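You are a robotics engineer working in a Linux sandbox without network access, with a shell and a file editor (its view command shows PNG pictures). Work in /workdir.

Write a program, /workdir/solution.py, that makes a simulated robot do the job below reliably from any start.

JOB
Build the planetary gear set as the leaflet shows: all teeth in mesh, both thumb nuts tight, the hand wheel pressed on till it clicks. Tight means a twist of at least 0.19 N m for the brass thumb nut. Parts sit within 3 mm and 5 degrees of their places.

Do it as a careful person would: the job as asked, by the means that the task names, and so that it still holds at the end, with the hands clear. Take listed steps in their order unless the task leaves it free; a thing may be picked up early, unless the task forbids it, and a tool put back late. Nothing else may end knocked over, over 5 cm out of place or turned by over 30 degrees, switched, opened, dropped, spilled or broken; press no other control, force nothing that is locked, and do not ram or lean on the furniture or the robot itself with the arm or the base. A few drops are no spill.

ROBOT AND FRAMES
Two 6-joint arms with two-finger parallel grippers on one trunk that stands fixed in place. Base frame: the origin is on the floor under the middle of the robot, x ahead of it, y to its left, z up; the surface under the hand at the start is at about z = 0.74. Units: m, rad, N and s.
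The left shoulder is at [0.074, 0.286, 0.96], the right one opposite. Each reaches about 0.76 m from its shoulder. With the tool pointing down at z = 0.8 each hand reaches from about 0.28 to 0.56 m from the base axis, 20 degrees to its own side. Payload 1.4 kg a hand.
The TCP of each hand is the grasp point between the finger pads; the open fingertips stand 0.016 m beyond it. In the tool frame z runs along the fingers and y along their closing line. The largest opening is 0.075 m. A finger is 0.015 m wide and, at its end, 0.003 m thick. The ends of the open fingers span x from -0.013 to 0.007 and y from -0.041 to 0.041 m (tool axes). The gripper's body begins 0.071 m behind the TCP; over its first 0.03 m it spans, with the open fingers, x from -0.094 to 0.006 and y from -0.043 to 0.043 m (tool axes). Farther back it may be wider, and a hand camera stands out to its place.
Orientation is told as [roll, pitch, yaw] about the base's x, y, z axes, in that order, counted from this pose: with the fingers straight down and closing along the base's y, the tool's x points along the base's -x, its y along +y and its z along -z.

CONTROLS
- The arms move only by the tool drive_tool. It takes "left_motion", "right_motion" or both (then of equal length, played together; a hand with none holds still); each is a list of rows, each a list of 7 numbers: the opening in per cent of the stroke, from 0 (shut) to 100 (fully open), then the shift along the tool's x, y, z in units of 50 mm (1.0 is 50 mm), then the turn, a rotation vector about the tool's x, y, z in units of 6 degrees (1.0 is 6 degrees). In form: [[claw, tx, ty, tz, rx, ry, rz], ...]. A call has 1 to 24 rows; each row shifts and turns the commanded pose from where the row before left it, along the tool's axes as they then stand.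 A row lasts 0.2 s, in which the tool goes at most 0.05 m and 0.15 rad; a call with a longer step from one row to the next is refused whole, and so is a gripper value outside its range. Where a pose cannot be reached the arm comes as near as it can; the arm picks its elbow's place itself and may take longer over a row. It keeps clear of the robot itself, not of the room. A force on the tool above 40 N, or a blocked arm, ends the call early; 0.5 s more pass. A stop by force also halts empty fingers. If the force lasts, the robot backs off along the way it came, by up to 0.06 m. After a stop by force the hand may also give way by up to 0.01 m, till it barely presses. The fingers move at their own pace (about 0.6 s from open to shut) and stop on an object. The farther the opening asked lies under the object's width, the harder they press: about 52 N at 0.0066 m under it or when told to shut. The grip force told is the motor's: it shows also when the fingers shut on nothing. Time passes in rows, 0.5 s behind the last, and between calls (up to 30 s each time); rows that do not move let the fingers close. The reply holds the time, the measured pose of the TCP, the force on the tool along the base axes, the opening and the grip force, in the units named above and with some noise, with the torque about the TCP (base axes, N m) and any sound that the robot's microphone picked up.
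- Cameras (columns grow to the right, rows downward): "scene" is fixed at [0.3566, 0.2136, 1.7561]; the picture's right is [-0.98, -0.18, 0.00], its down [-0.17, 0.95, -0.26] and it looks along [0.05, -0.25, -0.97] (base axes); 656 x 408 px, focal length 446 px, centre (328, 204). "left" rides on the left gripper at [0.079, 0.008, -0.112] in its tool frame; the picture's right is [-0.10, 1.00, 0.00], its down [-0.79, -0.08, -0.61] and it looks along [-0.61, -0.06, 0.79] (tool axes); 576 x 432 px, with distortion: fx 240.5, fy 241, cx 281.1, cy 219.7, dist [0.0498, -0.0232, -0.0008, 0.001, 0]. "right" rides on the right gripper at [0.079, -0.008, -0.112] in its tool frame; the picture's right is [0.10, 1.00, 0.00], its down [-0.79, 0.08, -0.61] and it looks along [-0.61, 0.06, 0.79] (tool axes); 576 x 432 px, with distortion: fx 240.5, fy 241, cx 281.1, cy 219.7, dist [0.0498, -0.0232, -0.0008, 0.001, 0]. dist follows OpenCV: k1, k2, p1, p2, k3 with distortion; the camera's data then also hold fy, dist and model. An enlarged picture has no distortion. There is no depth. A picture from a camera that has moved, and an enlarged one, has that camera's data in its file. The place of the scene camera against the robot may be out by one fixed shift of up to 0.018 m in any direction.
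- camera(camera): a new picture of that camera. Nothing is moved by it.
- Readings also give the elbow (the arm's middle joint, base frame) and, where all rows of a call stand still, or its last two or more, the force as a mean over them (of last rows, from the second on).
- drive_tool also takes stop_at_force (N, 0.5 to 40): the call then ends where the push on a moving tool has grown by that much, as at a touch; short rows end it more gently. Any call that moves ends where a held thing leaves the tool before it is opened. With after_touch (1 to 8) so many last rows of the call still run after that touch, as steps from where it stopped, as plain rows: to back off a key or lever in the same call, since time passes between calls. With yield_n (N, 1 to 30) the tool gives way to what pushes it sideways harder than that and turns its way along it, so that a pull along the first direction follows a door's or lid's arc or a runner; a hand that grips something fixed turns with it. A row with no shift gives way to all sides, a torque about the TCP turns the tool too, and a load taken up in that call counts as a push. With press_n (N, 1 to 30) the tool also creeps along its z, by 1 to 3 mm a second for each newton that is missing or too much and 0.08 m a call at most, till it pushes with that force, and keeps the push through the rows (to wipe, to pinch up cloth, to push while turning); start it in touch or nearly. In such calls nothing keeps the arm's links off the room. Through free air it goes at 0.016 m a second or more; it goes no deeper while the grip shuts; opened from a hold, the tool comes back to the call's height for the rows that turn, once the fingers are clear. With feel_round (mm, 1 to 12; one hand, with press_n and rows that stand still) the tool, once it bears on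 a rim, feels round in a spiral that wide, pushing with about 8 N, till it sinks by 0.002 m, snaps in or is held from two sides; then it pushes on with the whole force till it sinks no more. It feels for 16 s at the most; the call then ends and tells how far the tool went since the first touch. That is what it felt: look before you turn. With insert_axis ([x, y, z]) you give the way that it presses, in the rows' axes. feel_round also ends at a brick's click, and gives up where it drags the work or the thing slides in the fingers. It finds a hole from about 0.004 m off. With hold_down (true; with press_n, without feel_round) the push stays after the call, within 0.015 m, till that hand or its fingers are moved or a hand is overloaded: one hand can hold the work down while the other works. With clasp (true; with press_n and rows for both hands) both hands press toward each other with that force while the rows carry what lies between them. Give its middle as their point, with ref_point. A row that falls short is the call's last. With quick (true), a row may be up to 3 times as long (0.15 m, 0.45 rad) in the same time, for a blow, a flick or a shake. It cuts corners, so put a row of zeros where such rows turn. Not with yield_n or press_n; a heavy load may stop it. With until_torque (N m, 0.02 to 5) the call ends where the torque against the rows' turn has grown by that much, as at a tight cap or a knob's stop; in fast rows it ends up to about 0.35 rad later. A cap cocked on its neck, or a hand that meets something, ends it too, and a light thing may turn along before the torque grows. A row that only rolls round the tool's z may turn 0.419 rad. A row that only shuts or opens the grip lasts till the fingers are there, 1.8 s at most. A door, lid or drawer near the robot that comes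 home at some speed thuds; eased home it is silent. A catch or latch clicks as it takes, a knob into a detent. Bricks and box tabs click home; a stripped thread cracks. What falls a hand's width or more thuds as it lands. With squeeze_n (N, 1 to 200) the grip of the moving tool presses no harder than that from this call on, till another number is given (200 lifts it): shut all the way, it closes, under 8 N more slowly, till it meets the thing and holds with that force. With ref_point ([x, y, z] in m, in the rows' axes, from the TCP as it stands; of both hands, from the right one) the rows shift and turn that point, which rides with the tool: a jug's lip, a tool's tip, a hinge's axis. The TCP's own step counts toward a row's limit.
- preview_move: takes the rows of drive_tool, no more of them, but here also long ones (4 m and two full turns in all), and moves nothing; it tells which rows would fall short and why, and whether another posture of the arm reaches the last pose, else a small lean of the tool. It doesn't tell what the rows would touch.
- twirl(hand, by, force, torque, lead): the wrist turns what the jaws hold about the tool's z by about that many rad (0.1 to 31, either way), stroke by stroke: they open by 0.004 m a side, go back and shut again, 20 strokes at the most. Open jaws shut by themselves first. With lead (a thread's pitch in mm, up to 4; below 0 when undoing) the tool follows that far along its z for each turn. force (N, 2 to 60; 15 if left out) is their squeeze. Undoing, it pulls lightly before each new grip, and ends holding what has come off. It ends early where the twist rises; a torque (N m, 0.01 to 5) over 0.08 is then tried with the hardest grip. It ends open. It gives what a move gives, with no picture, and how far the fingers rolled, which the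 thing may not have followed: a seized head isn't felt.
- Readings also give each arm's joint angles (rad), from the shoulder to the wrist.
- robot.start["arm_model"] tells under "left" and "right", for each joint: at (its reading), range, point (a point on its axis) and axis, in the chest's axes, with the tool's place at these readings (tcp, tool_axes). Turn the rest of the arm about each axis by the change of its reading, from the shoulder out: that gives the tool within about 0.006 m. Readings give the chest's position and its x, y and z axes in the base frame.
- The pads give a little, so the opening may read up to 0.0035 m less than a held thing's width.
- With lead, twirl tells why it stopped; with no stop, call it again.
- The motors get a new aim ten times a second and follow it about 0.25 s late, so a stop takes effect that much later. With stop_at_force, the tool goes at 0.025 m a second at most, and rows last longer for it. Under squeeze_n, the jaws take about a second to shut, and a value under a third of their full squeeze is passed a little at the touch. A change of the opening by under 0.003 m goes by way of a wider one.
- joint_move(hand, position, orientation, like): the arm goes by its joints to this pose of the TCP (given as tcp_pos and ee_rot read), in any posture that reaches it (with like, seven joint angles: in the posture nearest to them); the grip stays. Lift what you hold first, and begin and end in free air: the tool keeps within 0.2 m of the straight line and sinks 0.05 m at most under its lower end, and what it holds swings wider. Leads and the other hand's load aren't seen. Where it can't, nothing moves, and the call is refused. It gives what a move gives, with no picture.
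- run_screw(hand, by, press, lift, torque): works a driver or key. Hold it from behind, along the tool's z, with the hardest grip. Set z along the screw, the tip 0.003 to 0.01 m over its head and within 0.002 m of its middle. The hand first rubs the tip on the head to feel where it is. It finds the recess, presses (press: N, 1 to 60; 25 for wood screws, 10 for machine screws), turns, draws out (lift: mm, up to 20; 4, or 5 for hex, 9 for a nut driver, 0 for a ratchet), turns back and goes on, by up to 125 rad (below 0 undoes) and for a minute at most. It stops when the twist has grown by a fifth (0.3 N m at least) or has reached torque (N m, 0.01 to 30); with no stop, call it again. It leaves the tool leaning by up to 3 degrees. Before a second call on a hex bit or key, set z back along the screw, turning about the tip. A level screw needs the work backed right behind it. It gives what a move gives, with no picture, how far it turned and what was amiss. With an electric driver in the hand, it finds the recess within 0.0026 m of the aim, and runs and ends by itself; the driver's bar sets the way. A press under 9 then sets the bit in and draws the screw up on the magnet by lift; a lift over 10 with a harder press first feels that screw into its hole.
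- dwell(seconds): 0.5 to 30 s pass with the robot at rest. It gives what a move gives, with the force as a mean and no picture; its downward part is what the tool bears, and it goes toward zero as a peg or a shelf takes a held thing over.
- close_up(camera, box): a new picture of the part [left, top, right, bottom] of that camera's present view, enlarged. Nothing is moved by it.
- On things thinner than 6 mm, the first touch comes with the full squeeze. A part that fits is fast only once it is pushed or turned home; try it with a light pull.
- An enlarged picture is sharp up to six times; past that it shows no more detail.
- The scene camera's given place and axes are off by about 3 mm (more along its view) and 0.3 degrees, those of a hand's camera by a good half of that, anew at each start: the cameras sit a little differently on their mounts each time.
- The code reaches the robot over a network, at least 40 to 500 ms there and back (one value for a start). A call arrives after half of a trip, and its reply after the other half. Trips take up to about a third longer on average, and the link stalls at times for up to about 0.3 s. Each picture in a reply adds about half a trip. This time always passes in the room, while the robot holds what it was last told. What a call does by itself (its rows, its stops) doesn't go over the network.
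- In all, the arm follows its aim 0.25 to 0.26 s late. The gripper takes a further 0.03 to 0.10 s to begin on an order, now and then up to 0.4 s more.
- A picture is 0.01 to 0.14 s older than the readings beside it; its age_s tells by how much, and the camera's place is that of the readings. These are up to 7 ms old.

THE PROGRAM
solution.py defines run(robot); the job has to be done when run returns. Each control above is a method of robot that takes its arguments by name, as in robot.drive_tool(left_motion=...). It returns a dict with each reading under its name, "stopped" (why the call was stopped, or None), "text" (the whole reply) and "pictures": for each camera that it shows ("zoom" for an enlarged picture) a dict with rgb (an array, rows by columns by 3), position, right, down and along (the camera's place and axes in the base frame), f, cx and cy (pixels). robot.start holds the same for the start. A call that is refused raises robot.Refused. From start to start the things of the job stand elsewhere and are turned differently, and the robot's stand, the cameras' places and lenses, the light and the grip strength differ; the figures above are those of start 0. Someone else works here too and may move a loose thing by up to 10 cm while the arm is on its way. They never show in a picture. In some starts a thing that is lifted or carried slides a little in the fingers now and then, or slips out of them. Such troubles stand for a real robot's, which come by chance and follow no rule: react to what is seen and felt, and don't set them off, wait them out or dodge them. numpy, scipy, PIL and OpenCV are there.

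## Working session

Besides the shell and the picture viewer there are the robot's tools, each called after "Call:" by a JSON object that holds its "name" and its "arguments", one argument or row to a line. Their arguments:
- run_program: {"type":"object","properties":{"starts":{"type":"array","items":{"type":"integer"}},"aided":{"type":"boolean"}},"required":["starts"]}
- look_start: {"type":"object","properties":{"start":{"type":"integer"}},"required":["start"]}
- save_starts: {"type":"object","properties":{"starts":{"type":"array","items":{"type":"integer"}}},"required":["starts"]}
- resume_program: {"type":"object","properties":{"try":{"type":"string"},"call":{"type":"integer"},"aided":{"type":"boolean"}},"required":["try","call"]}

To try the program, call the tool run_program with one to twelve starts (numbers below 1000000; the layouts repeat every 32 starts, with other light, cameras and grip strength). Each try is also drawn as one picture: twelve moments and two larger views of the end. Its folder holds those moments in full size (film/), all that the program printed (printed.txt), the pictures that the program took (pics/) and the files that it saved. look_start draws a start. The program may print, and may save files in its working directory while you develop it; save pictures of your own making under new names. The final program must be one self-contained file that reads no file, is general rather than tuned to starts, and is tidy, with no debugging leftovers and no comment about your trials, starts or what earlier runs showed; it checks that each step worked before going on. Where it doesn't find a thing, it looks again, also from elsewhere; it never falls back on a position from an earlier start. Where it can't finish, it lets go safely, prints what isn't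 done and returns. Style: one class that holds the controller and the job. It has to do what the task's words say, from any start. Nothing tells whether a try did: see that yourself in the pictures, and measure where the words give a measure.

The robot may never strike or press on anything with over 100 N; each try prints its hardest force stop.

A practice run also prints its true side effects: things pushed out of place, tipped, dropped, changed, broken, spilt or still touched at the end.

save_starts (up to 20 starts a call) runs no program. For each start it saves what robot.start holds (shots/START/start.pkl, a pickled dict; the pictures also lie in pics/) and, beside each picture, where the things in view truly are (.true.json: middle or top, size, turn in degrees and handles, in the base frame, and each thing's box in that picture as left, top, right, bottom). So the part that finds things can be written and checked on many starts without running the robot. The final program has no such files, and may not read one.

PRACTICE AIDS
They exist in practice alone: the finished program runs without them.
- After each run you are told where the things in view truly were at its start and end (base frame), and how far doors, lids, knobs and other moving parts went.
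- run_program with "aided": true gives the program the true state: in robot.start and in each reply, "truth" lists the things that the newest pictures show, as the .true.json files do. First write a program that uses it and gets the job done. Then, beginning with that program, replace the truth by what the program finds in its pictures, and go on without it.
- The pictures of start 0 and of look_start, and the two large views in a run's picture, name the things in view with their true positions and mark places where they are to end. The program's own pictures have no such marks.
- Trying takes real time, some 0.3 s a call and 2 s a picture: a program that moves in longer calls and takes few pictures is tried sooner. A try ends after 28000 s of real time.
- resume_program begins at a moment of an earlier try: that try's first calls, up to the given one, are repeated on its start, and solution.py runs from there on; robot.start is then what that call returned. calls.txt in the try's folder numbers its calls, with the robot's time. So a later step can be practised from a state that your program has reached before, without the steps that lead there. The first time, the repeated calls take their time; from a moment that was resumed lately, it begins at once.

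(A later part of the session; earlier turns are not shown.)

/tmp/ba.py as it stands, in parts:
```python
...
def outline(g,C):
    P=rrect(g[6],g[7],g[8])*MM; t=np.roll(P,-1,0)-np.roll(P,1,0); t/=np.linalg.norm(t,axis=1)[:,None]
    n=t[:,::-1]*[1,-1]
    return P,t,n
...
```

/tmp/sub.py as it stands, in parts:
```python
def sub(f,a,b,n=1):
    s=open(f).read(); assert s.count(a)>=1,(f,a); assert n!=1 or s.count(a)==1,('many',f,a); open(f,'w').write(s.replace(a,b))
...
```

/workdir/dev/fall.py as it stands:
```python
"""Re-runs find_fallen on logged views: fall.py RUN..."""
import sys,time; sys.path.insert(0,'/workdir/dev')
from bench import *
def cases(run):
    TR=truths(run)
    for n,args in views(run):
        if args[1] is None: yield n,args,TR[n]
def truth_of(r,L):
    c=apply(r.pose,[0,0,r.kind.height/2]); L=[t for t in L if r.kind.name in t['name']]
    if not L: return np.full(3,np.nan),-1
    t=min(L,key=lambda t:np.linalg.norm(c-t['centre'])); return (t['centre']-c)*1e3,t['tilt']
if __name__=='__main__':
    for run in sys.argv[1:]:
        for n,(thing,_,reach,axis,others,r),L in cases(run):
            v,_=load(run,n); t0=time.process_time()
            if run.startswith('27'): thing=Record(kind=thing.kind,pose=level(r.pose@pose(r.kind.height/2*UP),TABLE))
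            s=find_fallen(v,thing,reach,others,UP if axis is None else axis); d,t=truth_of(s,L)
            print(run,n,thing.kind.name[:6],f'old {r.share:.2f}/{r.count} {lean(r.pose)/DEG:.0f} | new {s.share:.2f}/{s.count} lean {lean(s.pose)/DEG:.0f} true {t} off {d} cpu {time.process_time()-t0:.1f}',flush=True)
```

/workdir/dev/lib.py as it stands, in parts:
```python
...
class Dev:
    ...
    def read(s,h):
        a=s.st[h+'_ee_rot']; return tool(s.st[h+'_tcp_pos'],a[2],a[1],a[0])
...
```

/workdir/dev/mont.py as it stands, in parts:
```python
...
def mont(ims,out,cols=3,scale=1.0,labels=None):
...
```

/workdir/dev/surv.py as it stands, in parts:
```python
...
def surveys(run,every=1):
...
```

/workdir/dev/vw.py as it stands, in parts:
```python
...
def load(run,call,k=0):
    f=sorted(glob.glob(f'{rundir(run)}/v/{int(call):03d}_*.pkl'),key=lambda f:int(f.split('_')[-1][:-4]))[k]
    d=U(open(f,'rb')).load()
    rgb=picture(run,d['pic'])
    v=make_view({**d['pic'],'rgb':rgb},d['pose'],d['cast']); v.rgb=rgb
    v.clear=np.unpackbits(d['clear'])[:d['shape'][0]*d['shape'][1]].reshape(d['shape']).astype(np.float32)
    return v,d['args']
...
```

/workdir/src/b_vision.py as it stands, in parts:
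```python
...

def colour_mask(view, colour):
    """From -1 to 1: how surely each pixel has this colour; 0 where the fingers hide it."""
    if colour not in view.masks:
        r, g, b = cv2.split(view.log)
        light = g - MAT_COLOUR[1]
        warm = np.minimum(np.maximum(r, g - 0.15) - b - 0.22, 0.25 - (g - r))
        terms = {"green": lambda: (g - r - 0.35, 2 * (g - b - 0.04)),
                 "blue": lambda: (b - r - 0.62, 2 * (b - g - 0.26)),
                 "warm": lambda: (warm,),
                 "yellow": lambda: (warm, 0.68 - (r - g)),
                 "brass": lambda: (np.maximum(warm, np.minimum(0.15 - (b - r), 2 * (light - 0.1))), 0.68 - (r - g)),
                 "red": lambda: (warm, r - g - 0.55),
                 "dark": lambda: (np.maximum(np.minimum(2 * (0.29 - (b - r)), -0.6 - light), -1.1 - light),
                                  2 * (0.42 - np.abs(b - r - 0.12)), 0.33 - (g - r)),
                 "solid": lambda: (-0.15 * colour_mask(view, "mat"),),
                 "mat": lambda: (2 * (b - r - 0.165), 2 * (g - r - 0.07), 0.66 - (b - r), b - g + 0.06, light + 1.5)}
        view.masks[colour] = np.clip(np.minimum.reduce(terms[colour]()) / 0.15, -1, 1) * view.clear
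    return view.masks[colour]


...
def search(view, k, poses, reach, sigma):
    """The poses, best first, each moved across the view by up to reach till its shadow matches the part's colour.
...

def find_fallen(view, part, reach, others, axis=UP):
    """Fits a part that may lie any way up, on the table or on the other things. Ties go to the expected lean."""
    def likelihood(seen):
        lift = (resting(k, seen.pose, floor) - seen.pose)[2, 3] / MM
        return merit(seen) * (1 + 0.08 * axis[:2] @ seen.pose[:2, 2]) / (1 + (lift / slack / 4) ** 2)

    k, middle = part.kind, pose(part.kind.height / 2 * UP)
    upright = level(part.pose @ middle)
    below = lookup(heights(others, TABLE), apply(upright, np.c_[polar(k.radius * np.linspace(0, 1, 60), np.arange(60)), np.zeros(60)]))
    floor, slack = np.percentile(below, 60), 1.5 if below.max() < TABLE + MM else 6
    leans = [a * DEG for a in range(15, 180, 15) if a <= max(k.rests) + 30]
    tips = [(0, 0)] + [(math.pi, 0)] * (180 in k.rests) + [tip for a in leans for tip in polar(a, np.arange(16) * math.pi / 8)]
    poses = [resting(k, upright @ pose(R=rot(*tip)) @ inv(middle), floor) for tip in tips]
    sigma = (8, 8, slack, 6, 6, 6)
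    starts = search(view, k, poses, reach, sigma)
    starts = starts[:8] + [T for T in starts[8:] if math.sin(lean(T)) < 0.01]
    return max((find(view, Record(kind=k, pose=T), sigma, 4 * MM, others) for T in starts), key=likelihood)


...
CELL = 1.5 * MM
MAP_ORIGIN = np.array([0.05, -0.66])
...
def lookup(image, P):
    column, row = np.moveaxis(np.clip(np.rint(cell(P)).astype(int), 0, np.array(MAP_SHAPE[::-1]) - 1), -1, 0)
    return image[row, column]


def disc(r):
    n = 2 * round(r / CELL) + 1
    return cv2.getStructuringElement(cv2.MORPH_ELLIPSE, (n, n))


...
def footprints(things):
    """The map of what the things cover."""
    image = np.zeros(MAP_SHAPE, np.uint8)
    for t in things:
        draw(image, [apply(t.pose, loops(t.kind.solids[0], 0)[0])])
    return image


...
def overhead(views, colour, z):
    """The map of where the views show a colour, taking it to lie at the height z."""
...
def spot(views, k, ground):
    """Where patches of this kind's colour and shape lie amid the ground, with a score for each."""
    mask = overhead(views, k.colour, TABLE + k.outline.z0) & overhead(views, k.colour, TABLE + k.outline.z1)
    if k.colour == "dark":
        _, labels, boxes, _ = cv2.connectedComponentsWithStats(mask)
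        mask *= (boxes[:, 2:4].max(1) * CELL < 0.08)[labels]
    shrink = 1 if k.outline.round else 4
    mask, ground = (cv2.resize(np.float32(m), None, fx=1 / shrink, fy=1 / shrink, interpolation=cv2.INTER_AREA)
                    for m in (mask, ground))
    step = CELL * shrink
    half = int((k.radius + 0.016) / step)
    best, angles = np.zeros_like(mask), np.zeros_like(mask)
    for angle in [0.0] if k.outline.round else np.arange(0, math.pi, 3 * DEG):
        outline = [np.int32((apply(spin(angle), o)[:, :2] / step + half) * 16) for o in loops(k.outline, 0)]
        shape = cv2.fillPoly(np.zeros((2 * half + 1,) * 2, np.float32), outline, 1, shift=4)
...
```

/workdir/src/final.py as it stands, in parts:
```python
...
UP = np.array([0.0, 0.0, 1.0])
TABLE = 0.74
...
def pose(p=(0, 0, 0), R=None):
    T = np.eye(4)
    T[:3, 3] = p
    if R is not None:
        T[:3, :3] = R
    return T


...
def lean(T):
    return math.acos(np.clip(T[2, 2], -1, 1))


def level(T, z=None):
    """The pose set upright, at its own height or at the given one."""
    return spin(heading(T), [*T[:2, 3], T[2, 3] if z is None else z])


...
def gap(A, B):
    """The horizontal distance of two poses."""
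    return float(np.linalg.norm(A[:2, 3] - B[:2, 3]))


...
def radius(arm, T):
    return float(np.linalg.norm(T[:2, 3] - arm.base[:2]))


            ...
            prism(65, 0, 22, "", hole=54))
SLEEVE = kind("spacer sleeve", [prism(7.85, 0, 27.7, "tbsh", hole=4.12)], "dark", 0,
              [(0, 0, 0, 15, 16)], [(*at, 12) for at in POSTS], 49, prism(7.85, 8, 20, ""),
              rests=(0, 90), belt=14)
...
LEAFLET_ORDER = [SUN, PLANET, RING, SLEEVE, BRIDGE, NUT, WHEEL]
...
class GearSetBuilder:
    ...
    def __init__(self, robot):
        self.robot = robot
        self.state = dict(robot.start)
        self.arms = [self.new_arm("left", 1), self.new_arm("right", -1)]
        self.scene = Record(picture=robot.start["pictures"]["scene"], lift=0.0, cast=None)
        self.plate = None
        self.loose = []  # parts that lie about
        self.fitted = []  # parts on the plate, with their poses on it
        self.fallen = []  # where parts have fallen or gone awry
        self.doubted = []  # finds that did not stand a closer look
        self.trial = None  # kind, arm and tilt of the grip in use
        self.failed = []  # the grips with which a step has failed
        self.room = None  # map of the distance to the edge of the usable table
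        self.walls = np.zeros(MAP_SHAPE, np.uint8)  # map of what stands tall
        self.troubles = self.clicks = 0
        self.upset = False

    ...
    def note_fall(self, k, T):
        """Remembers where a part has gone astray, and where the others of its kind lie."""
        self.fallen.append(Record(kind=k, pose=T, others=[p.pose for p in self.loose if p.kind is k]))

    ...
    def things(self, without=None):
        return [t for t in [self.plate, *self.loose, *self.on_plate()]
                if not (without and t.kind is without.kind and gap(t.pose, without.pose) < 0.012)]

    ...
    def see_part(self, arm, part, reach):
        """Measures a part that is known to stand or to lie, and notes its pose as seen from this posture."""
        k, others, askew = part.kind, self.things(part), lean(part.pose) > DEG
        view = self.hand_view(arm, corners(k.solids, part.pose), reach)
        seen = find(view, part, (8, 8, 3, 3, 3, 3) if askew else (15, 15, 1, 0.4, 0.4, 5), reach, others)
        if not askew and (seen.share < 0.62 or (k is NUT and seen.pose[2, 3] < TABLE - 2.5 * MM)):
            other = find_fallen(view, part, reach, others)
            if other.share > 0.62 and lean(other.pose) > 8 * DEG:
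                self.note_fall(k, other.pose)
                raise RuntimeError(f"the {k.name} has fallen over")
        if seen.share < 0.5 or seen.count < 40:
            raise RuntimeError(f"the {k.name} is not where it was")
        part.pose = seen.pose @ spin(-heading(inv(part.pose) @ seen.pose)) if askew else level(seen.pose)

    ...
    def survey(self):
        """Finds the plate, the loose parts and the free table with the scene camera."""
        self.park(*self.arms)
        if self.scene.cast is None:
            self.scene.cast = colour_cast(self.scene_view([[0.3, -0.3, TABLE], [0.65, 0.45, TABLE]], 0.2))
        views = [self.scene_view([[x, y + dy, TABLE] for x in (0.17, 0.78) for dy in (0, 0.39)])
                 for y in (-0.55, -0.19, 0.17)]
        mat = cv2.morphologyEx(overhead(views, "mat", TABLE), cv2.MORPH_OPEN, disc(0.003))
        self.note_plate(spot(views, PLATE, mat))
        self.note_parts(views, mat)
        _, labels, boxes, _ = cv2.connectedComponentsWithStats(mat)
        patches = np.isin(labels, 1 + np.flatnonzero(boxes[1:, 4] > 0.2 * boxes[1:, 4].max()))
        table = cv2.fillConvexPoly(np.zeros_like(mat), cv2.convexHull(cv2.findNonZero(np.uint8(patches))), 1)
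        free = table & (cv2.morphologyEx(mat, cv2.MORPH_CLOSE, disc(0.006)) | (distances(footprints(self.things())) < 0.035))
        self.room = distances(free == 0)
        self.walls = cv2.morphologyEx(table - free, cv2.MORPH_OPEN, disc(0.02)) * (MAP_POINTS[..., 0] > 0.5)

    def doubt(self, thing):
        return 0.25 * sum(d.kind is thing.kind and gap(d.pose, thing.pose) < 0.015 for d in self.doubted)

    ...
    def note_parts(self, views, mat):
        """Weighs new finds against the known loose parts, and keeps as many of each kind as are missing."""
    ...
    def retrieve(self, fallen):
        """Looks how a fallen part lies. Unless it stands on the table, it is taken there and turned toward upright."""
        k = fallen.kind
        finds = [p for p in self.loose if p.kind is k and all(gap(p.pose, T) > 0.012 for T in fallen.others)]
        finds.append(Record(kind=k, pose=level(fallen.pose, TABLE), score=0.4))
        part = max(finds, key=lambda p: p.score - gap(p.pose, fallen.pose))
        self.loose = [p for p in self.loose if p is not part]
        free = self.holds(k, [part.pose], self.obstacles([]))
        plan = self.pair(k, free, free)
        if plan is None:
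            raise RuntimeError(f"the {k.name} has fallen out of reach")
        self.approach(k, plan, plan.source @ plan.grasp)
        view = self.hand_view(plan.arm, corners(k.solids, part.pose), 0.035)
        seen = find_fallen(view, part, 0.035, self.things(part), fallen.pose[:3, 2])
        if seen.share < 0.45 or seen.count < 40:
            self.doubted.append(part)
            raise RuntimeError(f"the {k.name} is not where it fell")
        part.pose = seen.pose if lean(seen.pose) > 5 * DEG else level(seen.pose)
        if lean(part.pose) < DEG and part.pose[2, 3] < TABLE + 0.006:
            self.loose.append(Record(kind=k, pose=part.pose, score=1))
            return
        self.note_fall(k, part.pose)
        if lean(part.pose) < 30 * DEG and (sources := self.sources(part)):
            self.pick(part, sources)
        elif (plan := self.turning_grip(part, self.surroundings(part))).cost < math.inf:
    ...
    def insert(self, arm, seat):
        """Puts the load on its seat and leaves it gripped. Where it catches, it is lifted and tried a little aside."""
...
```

View /workdir/pics/m.png

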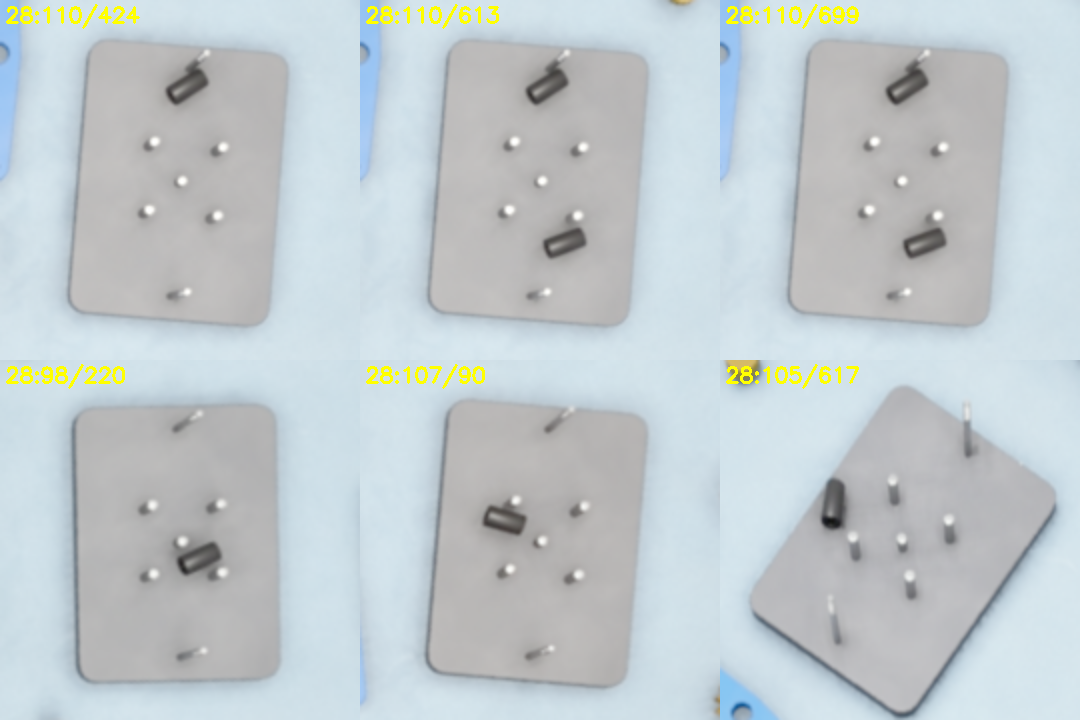

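```bash
cd /workdir; cp -r src dev/src_r28; ls runs | grep -E "^02[5-8]" | tr '\n' ' '; cat dev/sub.py; (python3 dev/surv.py 25:32 25:35 25:38 25:41 25:43 > /tmp/surv_old.txt 2>&1 &) ; python3 dev/bench.py sleeve 25:32 25:35 25:38 25:41 25:43 25:33 25:34 25:36 > /tmp/sl_old.txt 2>&1; sleep 45; cat /tmp/surv_old.txt; wc -l /tmp/sl_old.txt; head -12 /tmp/sl_old.txt
```

```text
025_start14 025_start15 025_start32 025_start36 025_start39 025_start41 025_start42 025_start45 025_start6 025_start66 025_start69 025_start75 026_start100 026_start103 026_start105 026_start107 026_start96 026_start98 027_start103 027_start96 028_start100 028_start105 028_start107 028_start109 028_start110 028_start98 def sub(f,a,b,n=1):
    s=open(f).read(); assert s.count(a)>=1,(f,a); assert n!=1 or s.count(a)==1,('many',f,a); open(f,'w').write(s.replace(a,b))
A,B,C,D=['/workdir/src/%s.py'%n for n in('a_base','b_vision','c_job','d_dev')]
Traceback (most recent call last):
  File "/workdir/dev/surv.py", line 45, in <module>
    report([r for run in sys.argv[1:] for r in score(run)])
                                               ~~~~~^^^^^
  File "/workdir/dev/surv.py", line 24, in score
    for n,s,views,T in surveys(run,every):
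                       ~~~~~~~^^^^^^^^^^^
  File "/workdir/dev/surv.py", line 6, in surveys
    d=rundir(run); TR=[json.loads(l) for l in open(d+'/truth.txt')]; F=sorted(glob.glob(d+'/pics/*.json'),key=lambda f:int(f.split('/')[-1].split('_')[0])); F=[f for f in F if not f.endswith('true.json') and not f.split('/')[-1].startswith('000')]
  File "/workdir/dev/vw.py", line 10, in rundir
    r,_,s=str(run).partition(':'); return glob.glob(f'/workdir/runs/{int(r):03d}_start{s or "*"}')[0]
                                          ~~~~~~~~~~~~~~~~~~~~~~~~~~~~~~~~~~~~~~~~~~~~~~~~~~~~~~~~^^^
IndexError: list index out of range
20 /tmp/sl_old.txt
25:32 392 free old 0.81/123 [-3.5 -6.1  0.9] | new 0.81/123 [-3.5 -6.1  0.9] d [-1.5  1.1 -0.8] lean 0.0
25:32 395 free old 0.83/126 [-3.6 -6.5  1.4] | new 0.83/126 [-3.6 -6.5  1.4] d [ 0.   0.4 -0.5] lean 0.2
25:32 401 held old 0.85/55 [-3.6 -5.6  2.2] | new 0.82/53 [-3.8 -5.8  2.2] d [ 0.3  0.3 -0.2] lean 1.1
25:32 403 held old 0.78/51 [-4.1 -2.9  1.5] | new 0.80/52 [-4.1 -2.9  1.5] d [ 0.6 -1.  -0.2] lean 1.3
25:32 406 held old 0.89/58 [-5.  -3.5  1.9] | new 0.89/58 [-5.  -3.5  1.9] d [ 0.3 -0.5 -0.2] lean 0.5
25:32 430 free old 0.84/128 [-4.  -3.4  0.9] | new 0.77/117 [-4.  -3.5  0.7] d [-0.8 -0.7 -0.6] lean 0.1
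25:32 433 free old 0.86/130 [-4.5 -3.3  1.3] | new 0.86/130 [-4.5 -3.3  1.3] d [ 0.5 -0.1 -0.3] lean 0.1
25:32 439 held old 0.94/83 [-4.9 -2.9  0.8] | new 0.94/83 [-4.9 -2.9  0.8] d [ 0.1 -0.1 -0.2] lean 1.0
25:32 441 held old 0.93/82 [-4.  -2.4  0.7] | new 0.93/82 [-4.  -2.4  0.7] d [ 0.2 -0.  -0. ] lean 0.1
25:32 444 held old 0.94/83 [-4.8 -2.3  0.8] | new 0.94/83 [-4.8 -2.3  0.8] d [ 0.3 -0.2  0.2] lean 0.5
Traceback (most recent call last):
  File "/workdir/dev/bench.py", line 20, in <module>
```

```bash
cd /workdir; R="25:14 25:15 25:32 25:36 25:39 25:41 25:42 25:45 25:6 25:66 25:69 25:75"; (python3 dev/surv.py $R > /tmp/surv_old.txt 2>&1 &) ; time python3 dev/bench.py sleeve $R > /tmp/sl_old.txt 2>&1; sleep 30; cat /tmp/surv_old.txt; wc -l /tmp/sl_old.txt
```

```text
150 /tmp/sl_old.txt
real	0m18.333s
user	0m15.863s
sys	0m0.463s
```

```bash
cd /workdir; sleep 20; cat /tmp/surv_old.txt; pgrep -f surv.py; cat > dev/masks.py <<'EOF'
"""masks.py COLOUR run:start/call ..."""
import sys; sys.path.insert(0,'/workdir/dev')
from vw import *
ims=[];labs=[]
for a in sys.argv[2:]:
    run,_,c=a.partition('/'); v,_=load(run,c); m=colour_mask(v,sys.argv[1])
    ims+=[cv2.resize(np.uint8(255*(v.rgb[...,::-1]/255)**0.6),None,fx=0.4,fy=0.4),cv2.resize(cv2.cvtColor(np.uint8(m*127+128),cv2.COLOR_GRAY2BGR),None,fx=0.4,fy=0.4)]; labs+=[a,'']
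mont(ims,'/workdir/pics/m.png',6,1.0,labs)
EOF
```

```text
plate          80 score min/5/50 [0.77, 0.79, 0.91] err 50/95/max [1.8, 4.9, 6.7] false 41 [0.61, 0.61, 0.61] miss 0 []
sun gear       16 score min/5/50 [0.81, 0.82, 0.94] err 50/95/max [1.4, 3.8, 4.2] false 0 [] miss 0 []
planet gear    107 score min/5/50 [0.56, 0.79, 0.9] err 50/95/max [1.5, 3.9, 6.2] false 0 [] miss 0 []
ring gear      36 score min/5/50 [0.77, 0.77, 0.9] err 50/95/max [1.2, 3.2, 3.5] false 0 [] miss 0 []
spacer sleeve  91 score min/5/50 [0.65, 0.65, 0.87] err 50/95/max [1.4, 3.6, 4.8] false 20 [0.78, 0.79, 0.79] miss 0 []
bridge         53 score min/5/50 [0.7, 0.7, 0.75] err 50/95/max [1.8, 3.1, 4.1] false 0 [] miss 0 []
thumb nut      123 score min/5/50 [0.54, 0.86, 0.92] err 50/95/max [1.4, 2.8, 7.4] false 86 [0.53, 0.53, 0.53] miss 3 ['25:39']
hand wheel     77 score min/5/50 [0.76, 0.76, 0.87] err 50/95/max [1.4, 2.6, 4.4] false 0 [] miss 0 []
```

```bash
cd /workdir; python3 - <<'EOF'
exec(open('dev/sub.py').read())
sub(B,'''def colour_mask(view, colour):''','''def darkness(view):
    """How much darker each pixel is than the ground round it, in patches as narrow as a sleeve."""
    side = int(0.032 * view.f * max(0.5, -view.pose[2, 2]) / (view.pose[2, 3] - TABLE))
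    light = cv2.GaussianBlur(view.log[..., 1], (0, 0), 0.5 + side / 80)
    return cv2.morphologyEx(light, cv2.MORPH_BLACKHAT, np.ones((side | 1,) * 2, np.uint8))


def colour_mask(view, colour):''')
sub(B,'''2 * (0.42 - np.abs(b - r - 0.12)), 0.33 - (g - r)),''','''2 * (0.42 - np.abs(b - r - 0.12)), 0.33 - (g - r), darkness(view) - 0.25),''')
EOF
python3 dev/masks.py dark 28:107/93 28:110/427 28:110/616 28:110/702 28:110/629 28:107/402 25:32/392 25:32/401 25:32/406 25:32/439 25:32/444 25:32/433
```

```text
(no output)
```

View /workdir/pics/m.png

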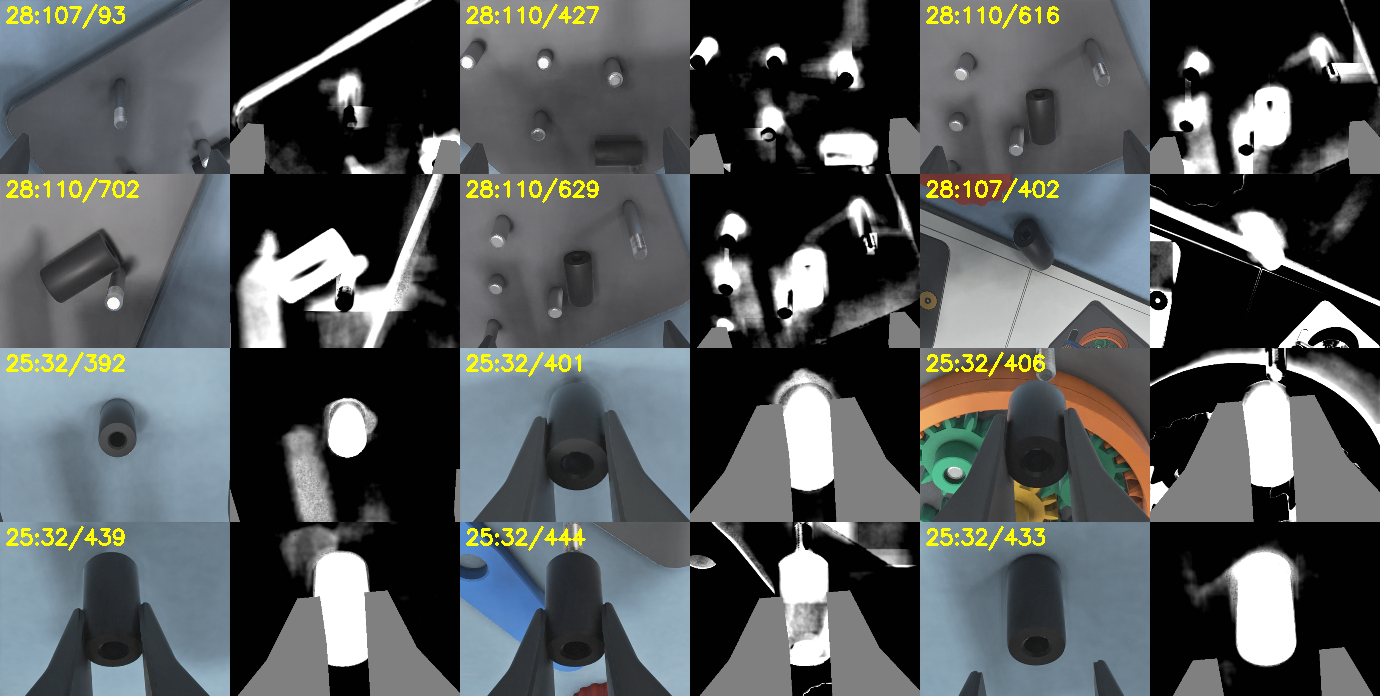

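```bash
cd /workdir; cat > dev/sl.py <<'EOF'
import sys,re,numpy as np
for f in sys.argv[1:]:
    R=[re.match(r'(\S+) (\d+) (\w+) old.*new ([\d.]+)/(\d+) \[(.*?)\] d \[(.*?)\] lean ([\d.]+)',l) for l in open(f)]
    for w in ('free','held'):
        s=np.array([float(m[4]) for m in R if m and m[3]==w]); L=np.array([float(m[8]) for m in R if m and m[3]==w])
        print(f,w,len(s),'share min/5/50/mean',np.percentile(s,[0,5,50]).round(2),s.mean().round(3),'lean95',np.percentile(L,95).round(1))
EOF
R="25:14 25:15 25:32 25:36 25:39 25:41 25:42 25:45 25:6 25:66 25:69 25:75"; python3 dev/sl.py /tmp/sl_old.txt
for t in 0.25 0.35 0.45; do sed -i "s/darkness(view) - [0-9.]*/darkness(view) - $t/" src/b_vision.py; (python3 dev/fall.py 28:110 28:107 | grep spacer > /tmp/f$t.txt &) ; python3 dev/bench.py sleeve $R > /tmp/sl_$t.txt; python3 dev/sl.py /tmp/sl_$t.txt; while pgrep -f fall.py >/dev/null; do sleep 2; done; cat /tmp/f$t.txt; done
```

```text
< truncated: earlier output is in /tmp/bash_jobs.1000/21b556cf3b80/stdout >
ean 35 true 90 off [  2.3   3.8 -12.6] cpu 1.9
28:107 93 spacer old 0.30/41 1 | new 0.47/68 lean 89 true 90 off [-24.4  77.8  -0.5] cpu 1.3
28:107 206 spacer old 0.97/144 74 | new 0.97/144 lean 74 true 73 off [ 5.1 14.1  2.6] cpu 1.9
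28:107 238 spacer old 0.63/96 8 | new 0.94/143 lean 2 true 0 off [ 5.9 10.9  1.1] cpu 2.2
28:107 265 spacer old 0.92/140 0 | new 0.91/139 lean 0 true 0 off [ 6.  11.4  0.9] cpu 2.1
28:107 402 spacer old 0.69/88 84 | new 0.71/92 lean 85 true 90 off [ 9.7 18.2  2.4] cpu 1.4
28:107 433 spacer old 0.73/94 90 | new 0.87/111 lean 90 true 90 off [ 3.5 14.7  5.2] cpu 1.4
28:107 444 spacer old 0.70/90 87 | new 0.64/83 lean 120 true 90 off [22.2 17.1 -6.1] cpu 1.6
28:107 455 spacer old 0.48/62 87 | new 0.66/84 lean 83 true 90 off [13.9 19.  -0.2] cpu 2.2
28:107 466 spacer old 0.75/97 89 | new 0.84/108 lean 91 true 90 off [ 2.9 14.5  4.3] cpu 1.2
28:107 477 spacer old 0.70/90 92 | new 0.91/117 lean 90 true 90 off [ 3.6 14.6  5.3] cpu 1.6
28:107 488 spacer old 0.46/71 61 | new 0.67/86 lean 121 true 90 off [21.7 16.5 -6.3] cpu 2.2
28:107 499 spacer old 0.53/68 69 | new 0.88/113 lean 90 true 90 off [ 3.6 14.3  5.2] cpu 3.1
28:107 510 spacer old 0.70/90 87 | new 0.80/123 lean 90 true 90 off [ 2.9 15.1  4.3] cpu 3.2
28:107 624 spacer old 0.29/37 125 | new 0.33/43 lean 3 true 90 off [ -9.4 -93.1 -54.8] cpu 1.0
28:107 742 spacer old 0.25/38 0 | new 0.35/45 lean 114 true 90 off [-44.1 -10.  -21.6] cpu 1.0
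28:107 850 spacer old 0.42/56 82 | new 0.49/62 lean 10 true 90 off [-10.3 -92.9 -52.2] cpu 1.0
/tmp/sl_0.35.txt free 68 share min/5/50/mean [0.07 0.73 0.85] 0.825 lean95 0.4
/tmp/sl_0.35.txt held 82 share min/5/50/mean [0.65 0.68 0.84] 0.843 lean95 1.3
28:110 234 spacer old 0.86/131 3 | new 0.86/131 lean 3 true 180 off [-7.8 -4.2 -0.1] cpu 1.4
28:110 427 spacer old 0.20/29 27 | new 0.79/107 lean 82 true 90 off [-10.8  -6.3  -5.1] cpu 1.5
28:110 536 spacer old 0.93/140 0 | new 0.93/140 lean 0 true 0 off [-8.8 -4.3  1.1] cpu 1.5
28:110 616 spacer old 0.48/50 6 | new 0.92/130 lean 91 true 90 off [-9.3 -4.1  1.6] cpu 1.9
28:110 629 spacer old 0.45/68 5 | new 0.96/137 lean 91 true 90 off [-10.5  -4.    2.2] cpu 1.8
28:110 702 spacer old 0.88/112 94 | new 0.88/112 lean 94 true 90 off [-11.2  -3.3  -9.3] cpu 1.1
28:110 713 spacer old 0.39/45 47 | new 0.53/71 lean 55 true 90 off [ -3.5   5.8 -12.4] cpu 1.3
28:107 93 spacer old 0.30/41 1 | new 0.50/72 lean 89 true 90 off [-24.6  77.5  -0.4] cpu 1.3
28:107 206 spacer old 0.97/144 74 | new 0.97/144 lean 74 true 73 off [ 5.1 14.1  2.6] cpu 1.3
28:107 238 spacer old 0.63/96 8 | new 0.92/140 lean 2 true 0 off [ 5.9 10.9  1. ] cpu 1.5
28:107 265 spacer old 0.92/140 0 | new 0.91/139 lean 0 true 0 off [ 6.  11.4  0.9] cpu 1.6
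28:107 402 spacer old 0.69/88 84 | new 0.71/92 lean 85 true 90 off [10.6 18.8  1.9] cpu 1.3
28:107 433 spacer old 0.73/94 90 | new 0.87/111 lean 90 true 90 off [ 3.5 14.7  5.2] cpu 1.2
28:107 444 spacer old 0.70/90 87 | new 0.67/87 lean 120 true 90 off [22.2 17.1 -6.1] cpu 1.3
28:107 455 spacer old 0.48/62 87 | new 0.86/110 lean 90 true 90 off [ 3.6 14.3  5.2] cpu 1.3
28:107 466 spacer old 0.75/97 89 | new 0.84/108 lean 90 true 90 off [ 3.3 14.5  4.2] cpu 1.4
28:107 477 spacer old 0.70/90 92 | new 0.91/116 lean 90 true 90 off [ 3.6 14.6  5.3] cpu 1.5
28:107 488 spacer old 0.46/71 61 | new 0.88/135 lean 90 true 90 off [ 2.9 14.3  4.4] cpu 1.6
28:107 499 spacer old 0.53/68 69 | new 0.66/84 lean 86 true 90 off [12.6 18.1  0.5] cpu 1.6
28:107 510 spacer old 0.70/90 87 | new 0.84/129 lean 90 true 90 off [ 2.9 15.1  4.3] cpu 1.3
28:107 624 spacer old 0.29/37 125 | new 0.59/29 lean 45 true 90 off [ -2.3 -96.6 -58.6] cpu 1.5
28:107 742 spacer old 0.25/38 0 | new 0.35/45 lean 113 true 90 off [-44.2  -9.1 -22.5] cpu 1.5
28:107 850 spacer old 0.42/56 82 | new 0.53/40 lean 126 true 90 off [ -2.1 -94.2 -52. ] cpu 1.8
/tmp/sl_0.45.txt free 68 share min/5/50/mean [0.11 0.73 0.85] 0.826 lean95 0.4
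/tmp/sl_0.45.txt held 82 share min/5/50/mean [0.64 0.69 0.85] 0.844 lean95 1.3
Still running in the background as job /tmp/bash_jobs.1000/21b556cf3b80 (pid 13711).
```

```bash
cd /workdir; kill -- -$(cat /tmp/bash_jobs.1000/21b556cf3b80/pid); head -3 /tmp/bash_jobs.1000/21b556cf3b80/stdout; python3 dev/sl.py /tmp/sl_0.25.txt; cat /tmp/f0.45.txt
```

```text
/tmp/sl_old.txt free 68 share min/5/50/mean [0.14 0.73 0.85] 0.826 lean95 0.4
/tmp/sl_old.txt held 82 share min/5/50/mean [0.65 0.7  0.84] 0.841 lean95 1.6
/tmp/sl_0.25.txt free 68 share min/5/50/mean [0.05 0.73 0.85] 0.825 lean95 0.4
/tmp/sl_0.25.txt free 68 share min/5/50/mean [0.05 0.73 0.85] 0.825 lean95 0.4
/tmp/sl_0.25.txt held 82 share min/5/50/mean [0.65 0.69 0.84] 0.841 lean95 1.6
28:110 234 spacer old 0.86/131 3 | new 0.86/131 lean 3 true 180 off [-7.8 -4.2 -0.1] cpu 1.7
28:110 427 spacer old 0.20/29 27 | new 0.61/93 lean 63 true 90 off [-15.1 -12.2 -15.6] cpu 1.8
28:110 536 spacer old 0.93/140 0 | new 0.93/140 lean 0 true 0 off [-8.8 -4.3  1.1] cpu 1.7
28:110 616 spacer old 0.48/50 6 | new 0.93/111 lean 89 true 90 off [-9.1 -4.2  1.4] cpu 1.8
28:110 629 spacer old 0.45/68 5 | new 0.96/137 lean 91 true 90 off [-10.5  -4.    2.2] cpu 1.9
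28:110 702 spacer old 0.88/112 94 | new 0.90/115 lean 94 true 90 off [-11.2  -3.3  -9.4] cpu 1.2
28:110 713 spacer old 0.39/45 47 | new 0.66/50 lean 118 true 90 off [-8.6 -4.4  2.3] cpu 1.6
28:107 93 spacer old 0.30/41 1 | new 0.54/79 lean 104 true 90 off [-33.5  92.5  -1.3] cpu 1.3
28:107 206 spacer old 0.97/144 74 | new 0.97/144 lean 74 true 73 off [ 5.1 14.1  2.6] cpu 1.4
28:107 238 spacer old 0.63/96 8 | new 0.93/141 lean 0 true 0 off [ 5.6 10.8  0.8] cpu 1.4
28:107 265 spacer old 0.92/140 0 | new 0.92/140 lean 0 true 0 off [ 6.  11.4  0.9] cpu 1.2
28:107 402 spacer old 0.69/88 84 | new 0.57/86 lean 39 true 90 off [24.3 27.3 -5.7] cpu 2.5
28:107 433 spacer old 0.73/94 90 | new 0.67/86 lean 92 true 90 off [14.5 18.2 -0.5] cpu 2.3
28:107 444 spacer old 0.70/90 87 | new 0.84/128 lean 90 true 90 off [ 3.3 15.1  4.4] cpu 1.3
28:107 455 spacer old 0.48/62 87 | new 0.61/94 lean 63 true 90 off [21.4 19.9 -4.5] cpu 1.7
28:107 466 spacer old 0.75/97 89 | new 0.74/96 lean 92 true 90 off [10.1 15.1  0.3] cpu 1.8
28:107 477 spacer old 0.70/90 92 | new 0.90/115 lean 90 true 90 off [ 3.6 14.6  5.3] cpu 1.8
28:107 488 spacer old 0.46/71 61 | new 0.88/135 lean 90 true 90 off [ 2.9 14.3  4.4] cpu 1.8
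28:107 499 spacer old 0.53/68 69 | new 0.88/113 lean 90 true 90 off [ 3.7 14.3  5.2] cpu 1.8
28:107 510 spacer old 0.70/90 87 | new 0.75/97 lean 92 true 90 off [10.  15.7  0.2] cpu 1.7
28:107 624 spacer old 0.29/37 125 | new 0.64/37 lean 30 true 90 off [ -3.7 -95.7 -54.5] cpu 1.3
28:107 742 spacer old 0.25/38 0 | new 0.32/49 lean 50 true 90 off [-53.4  -9.2 -19.9] cpu 1.0
28:107 850 spacer old 0.42/56 82 | new 0.50/65 lean 11 true 90 off [ -7.6 -93.1 -48.5] cpu 0.9
bash: kill: (-13711) - No such process
```

```bash
cd /workdir; sed -i "s/darkness(view) - [0-9.]*/darkness(view) - 0.35/" src/b_vision.py; python3 - <<'EOF'
exec(open('dev/sub.py').read())
sub(B,'''    if k.colour == "dark":
        _, labels, boxes, _ = cv2.connectedComponentsWithStats(mask)
        mask *= (boxes[:, 2:4].max(1) * CELL < 0.08)[labels]
''','')
EOF
cat > dev/surv2.py <<'EOF'
"""Sleeve finds in surveys, on and off the plate."""
import sys; sys.path.insert(0,'/workdir/dev')
from surv import *
H=[];F=[];M=[]
for run in sys.argv[2:]:
    for n,s,views,T in surveys(run,int(sys.argv[1])):
        mat=cv2.morphologyEx(overhead(views,"mat",TABLE),cv2.MORPH_OPEN,disc(0.003)); plate=footprints([s.plate])
        P=[t for t in T if t['name']=='gear plate']
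        if not P: continue
        off=np.array(P[0]['centre'][:2])-s.plate.pose[:2,3]
        true=[t for t in T if 'sleeve' in t['name']]
        fs=spot(views,SLEEVE,mat|plate); used=set()
        for t in true:
            p=np.array(t['centre'][:2])-off; d=[np.linalg.norm(f.pose[:2,3]-p) for f in fs]
            tag=('plate' if t['centre'][2]>0.757 else 'table')+('-lying' if 30<t['tilt']<150 else '')
            if d and min(d)<0.025: i=int(np.argmin(d)); used.add(i); H.append((tag,fs[i].score,d[i]*1e3))
            else: M.append((run,n,tag))
        for i,f in enumerate(fs):
            if i not in used and min(radius(a,f.pose) for a in s.arms)<0.78: F.append((round(f.score,2),run,n,int(lookup(plate,f.pose[:3,3])),np.round(f.pose[:2,3]*1e3).tolist(),len(s.fitted)))
for tag in sorted({h[0] for h in H}):
    X=np.array([h[1:] for h in H if h[0]==tag]); print(tag,len(X),'score',np.percentile(X[:,0],[0,5,50]).round(2).tolist(),'err',np.percentile(X[:,1],[50,95,100]).round(1).tolist())
print('miss',len(M),M[:12]); print('false',len(F),'on plate',sum(f[3] for f in F)); print(*sorted([f for f in F if f[3]])[::-1][:8],sep='\n'); print(*sorted([f for f in F if not f[3]])[::-1][:8],sep='\n')
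EOF
timeout 280 python3 dev/surv2.py 3 25:14 25:15 25:32 25:36 25:39 25:41 25:42 25:45 25:6 25:66 25:69 25:75 > /tmp/a.txt 2>&1 &
timeout 280 python3 dev/surv2.py 2 28:110 28:107 28:105 28:98 > /tmp/b.txt 2>&1; wait; cat /tmp/a.txt /tmp/b.txt
```

```text
plate 28 score [0.55, 0.57, 0.72] err [9.8, 19.6, 21.2]
table 91 score [0.65, 0.65, 0.87] err [1.4, 3.6, 4.8]
miss 39 [('25:14', 521, 'plate'), ('25:14', 721, 'plate'), ('25:14', 950, 'plate'), ('25:15', 503, 'plate'), ('25:15', 503, 'plate'), ('25:15', 703, 'plate'), ('25:32', 562, 'plate'), ('25:32', 562, 'plate'), ('25:32', 779, 'plate'), ('25:32', 779, 'plate'), ('25:36', 579, 'plate'), ('25:36', 579, 'plate')]
false 495 on plate 167
(0.97, '25:39', 400, 1, [345.0, 133.0], 7)
(0.95, '25:32', 779, 1, [443.0, -43.0], 11)
(0.94, '25:32', 562, 1, [442.0, -44.0], 10)
(0.93, '25:6', 875, 1, [480.0, 127.0], 11)
(0.93, '25:45', 425, 1, [408.0, -80.0], 6)
(0.88, '25:6', 398, 1, [445.0, 112.0], 7)
(0.88, '25:15', 398, 1, [492.0, 115.0], 7)
(0.88, '25:14', 521, 1, [424.0, 46.0], 10)
(0.87, '25:39', 499, 0, [347.0, 135.0], 9)
(0.83, '25:39', 722, 0, [350.0, 135.0], 11)
(0.83, '25:39', 335, 0, [191.0, 194.0], 6)
(0.82, '25:69', 744, 0, [650.0, 624.0], 11)
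(0.82, '25:69', 528, 0, [649.0, 624.0], 9)
(0.82, '25:69', 200, 0, [650.0, 624.0], 0)
(0.82, '25:39', 227, 0, [191.0, 194.0], 3)
(0.82, '25:39', 116, 0, [191.0, 195.0], 0)
plate-lying 71 score [0.63, 0.66, 0.8] err [4.3, 5.5, 5.7]
table 93 score [0.75, 0.83, 0.9] err [1.0, 1.9, 2.6]
table-lying 22 score [0.77, 0.77, 0.86] err [6.3, 7.5, 7.9]
miss 0 []
false 558 on plate 59
(0.77, '28:98', 817, 1, [510.0, -23.0], 0)
(0.77, '28:98', 793, 1, [510.0, -23.0], 0)
(0.77, '28:98', 737, 1, [510.0, -23.0], 0)
(0.77, '28:98', 711, 1, [510.0, -23.0], 0)
(0.77, '28:98', 684, 1, [510.0, -23.0], 0)
(0.77, '28:98', 638, 1, [510.0, -23.0], 0)
(0.77, '28:98', 605, 1, [510.0, -23.0], 0)
(0.77, '28:98', 555, 1, [510.0, -22.0], 0)
(0.79, '28:110', 808, 0, [570.0, -249.0], 0)
(0.79, '28:110', 784, 0, [570.0, -249.0], 0)
(0.79, '28:110', 758, 0, [570.0, -249.0], 0)
(0.79, '28:110', 740, 0, [570.0, -249.0], 0)
(0.79, '28:110', 710, 0, [570.0, -249.0], 0)
(0.79, '28:110', 691, 0, [571.0, -249.0], 0)
(0.79, '28:110', 658, 0, [570.0, -249.0], 0)
(0.78, '28:107', 858, 0, [820.0, -417.0], 0)
```

```bash
cd /workdir; python3 - <<'EOF'
exec(open('dev/sub.py').read())
sub(B,''', 0.33 - (g - r), darkness(view) - 0.35),''',''', 0.33 - (g - r)),
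                 "black": lambda: (0.15 * colour_mask(view, "dark"), darkness(view) - 0.35),''')
sub(A,'''hole=4.12)], "dark", 0,''','''hole=4.12)], "black", 0,''')
sub(B,'''    mask = overhead(views, k.colour, TABLE + k.outline.z0) & overhead(views, k.colour, TABLE + k.outline.z1)
''','''    colour = "dark" if k is SLEEVE else k.colour
    mask = overhead(views, colour, TABLE + k.outline.z0) & overhead(views, colour, TABLE + k.outline.z1)
    if k is SLEEVE:
        _, labels, boxes, _ = cv2.connectedComponentsWithStats(mask)
        mask *= (boxes[:, 2:4].max(1) * CELL < 0.08)[labels]
''')
open(B,'a').write('''
def newcomers(k, before, now):
    """The patches of a small part's colour that a map shows and an earlier one does not, scored by their size."""
    fresh = cv2.morphologyEx(np.uint8(now > cv2.dilate(before, disc(0.002))), cv2.MORPH_OPEN, disc(0.003))
    _, _, boxes, middles = cv2.connectedComponentsWithStats(fresh)
    sizes = boxes[:, 4] * CELL ** 2 / (2 * k.radius * k.height)
    return [Record(kind=k, pose=pose([*(MAP_ORIGIN + middle * CELL), TABLE]), score=min(1, 1.5 * size, 4 / size))
            for size, middle in zip(sizes[1:], middles[1:])]

''')
sub(B,'''def find_fallen(view, part, reach, others, axis=UP):
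    """Fits a part that may lie any way up, on the table or on the other things. Ties go to the expected lean."""''','''def find_fallen(view, part, reach, others, last):
    """Fits a part that may lie any way up, on the table or on the other things. Ties go to its last known pose."""''')
sub(B,"0.08 * axis[:2] @ seen.pose[:2, 2]","0.08 * last[:2, 2] @ seen.pose[:2, 2]")
sub(B,'''    starts = starts[:8] + [T for T in starts[8:] if math.sin(lean(T)) < 0.01]
''','''    starts = starts[:14] + [T for T in starts[14:] if math.sin(lean(T)) < 0.01] + [last]
''')
sub(C,"other = find_fallen(view, part, reach, others)","other = find_fallen(view, part, reach, others, part.pose)")
sub(C,'''        """Remembers where a part has gone astray, and where the others of its kind lie."""
        self.fallen.append(Record(kind=k, pose=T, others=[p.pose for p in self.loose if p.kind is k]))''','''        """Remembers where a part has gone astray, and how the table looked before."""
        others = [p.pose for p in self.loose if p.kind is k]
        self.fallen.append(Record(kind=k, pose=T, others=others, before=self.patches[k.name], looks=0))''')
sub(C,'''        self.room = None  #''','''        self.patches = {}  # for each kind, the map of where its colour shows
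        self.room = None  #''')
sub(C,'''        self.note_parts(views, mat)
        _, labels''','''        self.note_parts(views, mat)
        self.patches = {k.name: overhead(views, k.colour, TABLE + 0.015) for k in LEAFLET_ORDER}
        _, labels''')
sub(C,'''        finds.append(Record(kind=k, pose=level(fallen.pose, TABLE), score=0.4))
        part = max(finds, key=lambda p: p.score - gap(p.pose, fallen.pose))
        self.loose = [p for p in self.loose if p is not part]
''','''        finds += newcomers(k, fallen.before, self.patches[k.name]) if k.belt else []
        finds.append(Record(kind=k, pose=level(fallen.pose, TABLE), score=0.5))
        part = max(finds, key=lambda p: p.score - 2 * gap(p.pose, fallen.pose) - self.doubt(p))
        self.loose = [p for p in self.loose if not any(p is f for f in finds)]
''')
sub(C,'''self.things(part), fallen.pose[:3, 2])
        if seen.share < 0.45 or seen.count < 40:
            self.doubted.append(part)
''','''self.things(part), fallen.pose)
        if seen.share < 0.6 - 0.05 * fallen.looks or seen.count < 40:
            self.doubted.append(part)
            fallen.looks += 1
            self.fallen += [fallen] * (fallen.looks < 4)
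''')
sub(D,"def find_fallen(view, part, reach, others, axis=UP):","def find_fallen(view, part, reach, others, axis):")
EOF
sed -i 's/UP if axis is None else axis/raised(thing.pose,0) if axis is None or axis.shape!=(4,4) else axis/' dev/fall.py
timeout 400 python3 dev/fall.py 28:98 28:100 28:105 > /tmp/a.txt 2>&1 &
timeout 400 python3 dev/fall.py 28:107 28:109 28:110 > /tmp/b.txt 2>&1; wait; cat /tmp/a.txt /tmp/b.txt | python3 -c "
import sys,re
n=0
for l in sys.stdin:
    m=re.search(r'new ([\d.]+)/(\d+) lean (\d+) true (-?[\d.]+)',l)
    if not m: print(l.strip()); continue
    s,c,a,t=map(float,m.groups()); n+=1
    ok=abs(a-t)<8 or ('spacer' in l and abs(180-a-t)<8)
    if not ok or s<0.7: print('OK ' if ok else 'BAD',l.strip())
print(n)"
```

```text
BAD 28:98 223 spacer old 0.41/44 2 | new 0.41/44 lean 44 true 90 off [  5.  103.8  -7.3] cpu 2.3
BAD 28:98 252 planet old 0.61/212 46 | new 0.61/214 lean 45 true 134 off [-1.2  3.8 -8.5] cpu 4.5
OK  28:98 307 planet old 0.63/108 89 | new 0.63/108 lean 89 true 90 off [-9.  -1.2  1.5] cpu 5.9
OK  28:105 120 sun ge old 0.60/224 6 | new 0.60/224 lean 6 true 0 off [ 4.3 -4.1  1.8] cpu 5.4
BAD 28:105 620 spacer old 0.52/42 105 | new 0.43/48 lean 60 true 90 off [-88.5  43.2  -0.3] cpu 2.3
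BAD 28:105 631 spacer old 0.53/44 105 | new 0.55/65 lean 43 true 90 off [-92.9  50.6   1.3] cpu 2.0
BAD 28:105 642 spacer old 0.51/48 105 | new 0.66/61 lean 27 true 90 off [-116.4   72.7  -37.8] cpu 1.5
BAD 28:105 653 spacer old 0.55/41 105 | new 0.42/47 lean 48 true 90 off [-96.2  42.1  -6.6] cpu 1.6
BAD 28:105 664 spacer old 0.60/45 75 | new 0.78/54 lean 40 true 90 off [-122.6   79.3  -41.7] cpu 1.7
BAD 28:105 675 spacer old 0.45/50 73 | new 0.56/81 lean 44 true 90 off [-83.4  54.9  -6.4] cpu 2.2
BAD 28:105 688 spacer old 0.46/50 73 | new 0.62/70 lean 120 true 90 off [-93.7  49.   -2. ] cpu 2.3
BAD 28:105 701 spacer old 0.59/44 76 | new 0.75/52 lean 45 true 90 off [-125.    78.7  -41.6] cpu 1.9
BAD 28:105 712 spacer old 0.46/44 74 | new 0.42/38 lean 46 true 90 off [-95.2  42.3  -7.2] cpu 1.5
BAD 28:107 93 spacer old 0.30/41 1 | new 0.61/72 lean 22 true 90 off [-29.9  82.8  -6.5] cpu 2.0
OK  28:107 499 spacer old 0.53/68 69 | new 0.66/84 lean 86 true 90 off [12.6 18.1  0.5] cpu 1.9
BAD 28:107 624 spacer old 0.29/37 125 | new 0.62/33 lean 31 true 90 off [ -4. -96. -60.] cpu 1.6
BAD 28:107 742 spacer old 0.25/38 0 | new 0.35/45 lean 113 true 90 off [-44.2  -9.1 -22.5] cpu 2.4
OK  28:107 840 thumb  old 0.04/10 0 | new 0.04/10 lean 0 true 0 off [-3.3 69.   0. ] cpu 4.1
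BAD 28:107 850 spacer old 0.42/56 82 | new 0.58/68 lean 25 true 90 off [ -6.5 -92.4 -53.4] cpu 1.8
OK  28:107 884 planet old 0.69/110 113 | new 0.69/110 lean 113 true 113 off [ 2.9 12.   2.8] cpu 5.3
OK  28:109 147 sun ge old 0.65/161 112 | new 0.65/161 lean 112 true 115 off [-2.5  2.8 -1.6] cpu 4.7
BAD 28:109 198 thumb  old 0.87/205 19 | new 0.86/203 lean 19 true 161 off [-3.5  0.1  2.7] cpu 3.9
OK  28:109 845 planet old 0.66/122 104 | new 0.66/122 lean 104 true 104 off [-2.3  0.4  0.9] cpu 4.7
OK  28:109 871 planet old 0.63/109 89 | new 0.63/109 lean 89 true 90 off [-4.2  1.8  0.9] cpu 4.7
BAD 28:110 123 planet old 0.21/45 122 | new 0.21/45 lean 122 true 0 off [ 21.4 -23.8  -6. ] cpu 4.7
OK  28:110 372 planet old 0.67/121 89 | new 0.67/121 lean 89 true 90 off [-7.6 -3.8  1.1] cpu 4.5
BAD 28:110 427 spacer old 0.20/29 27 | new 0.79/107 lean 82 true 90 off [-10.8  -6.3  -5.1] cpu 1.6
BAD 28:110 661 thumb  old 0.15/38 106 | new 0.15/38 lean 106 true 0 off [ 159.3 -142.3  -14.3] cpu 2.7
BAD 28:110 713 spacer old 0.39/45 47 | new 0.79/53 lean 115 true 90 off [-9.6 -4.1  2.7] cpu 1.8
BAD 28:110 750 thumb  old 0.73/189 100 | new 0.73/189 lean 100 true 88 off [ -8.4  -2.4 -12.1] cpu 2.4
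OK  28:110 774 thumb  old 0.56/138 27 | new 0.67/164 lean 89 true 88 off [-6.8 -0.8 -6.3] cpu 3.4
OK  28:110 787 thumb  old 0.56/134 19 | new 0.63/152 lean 90 true 88 off [-5.8 -1.  -7. ] cpu 3.2
OK  28:110 811 thumb  old 0.56/145 88 | new 0.66/162 lean 89 true 88 off [-6.4 -1.  -6.5] cpu 3.2
198
```

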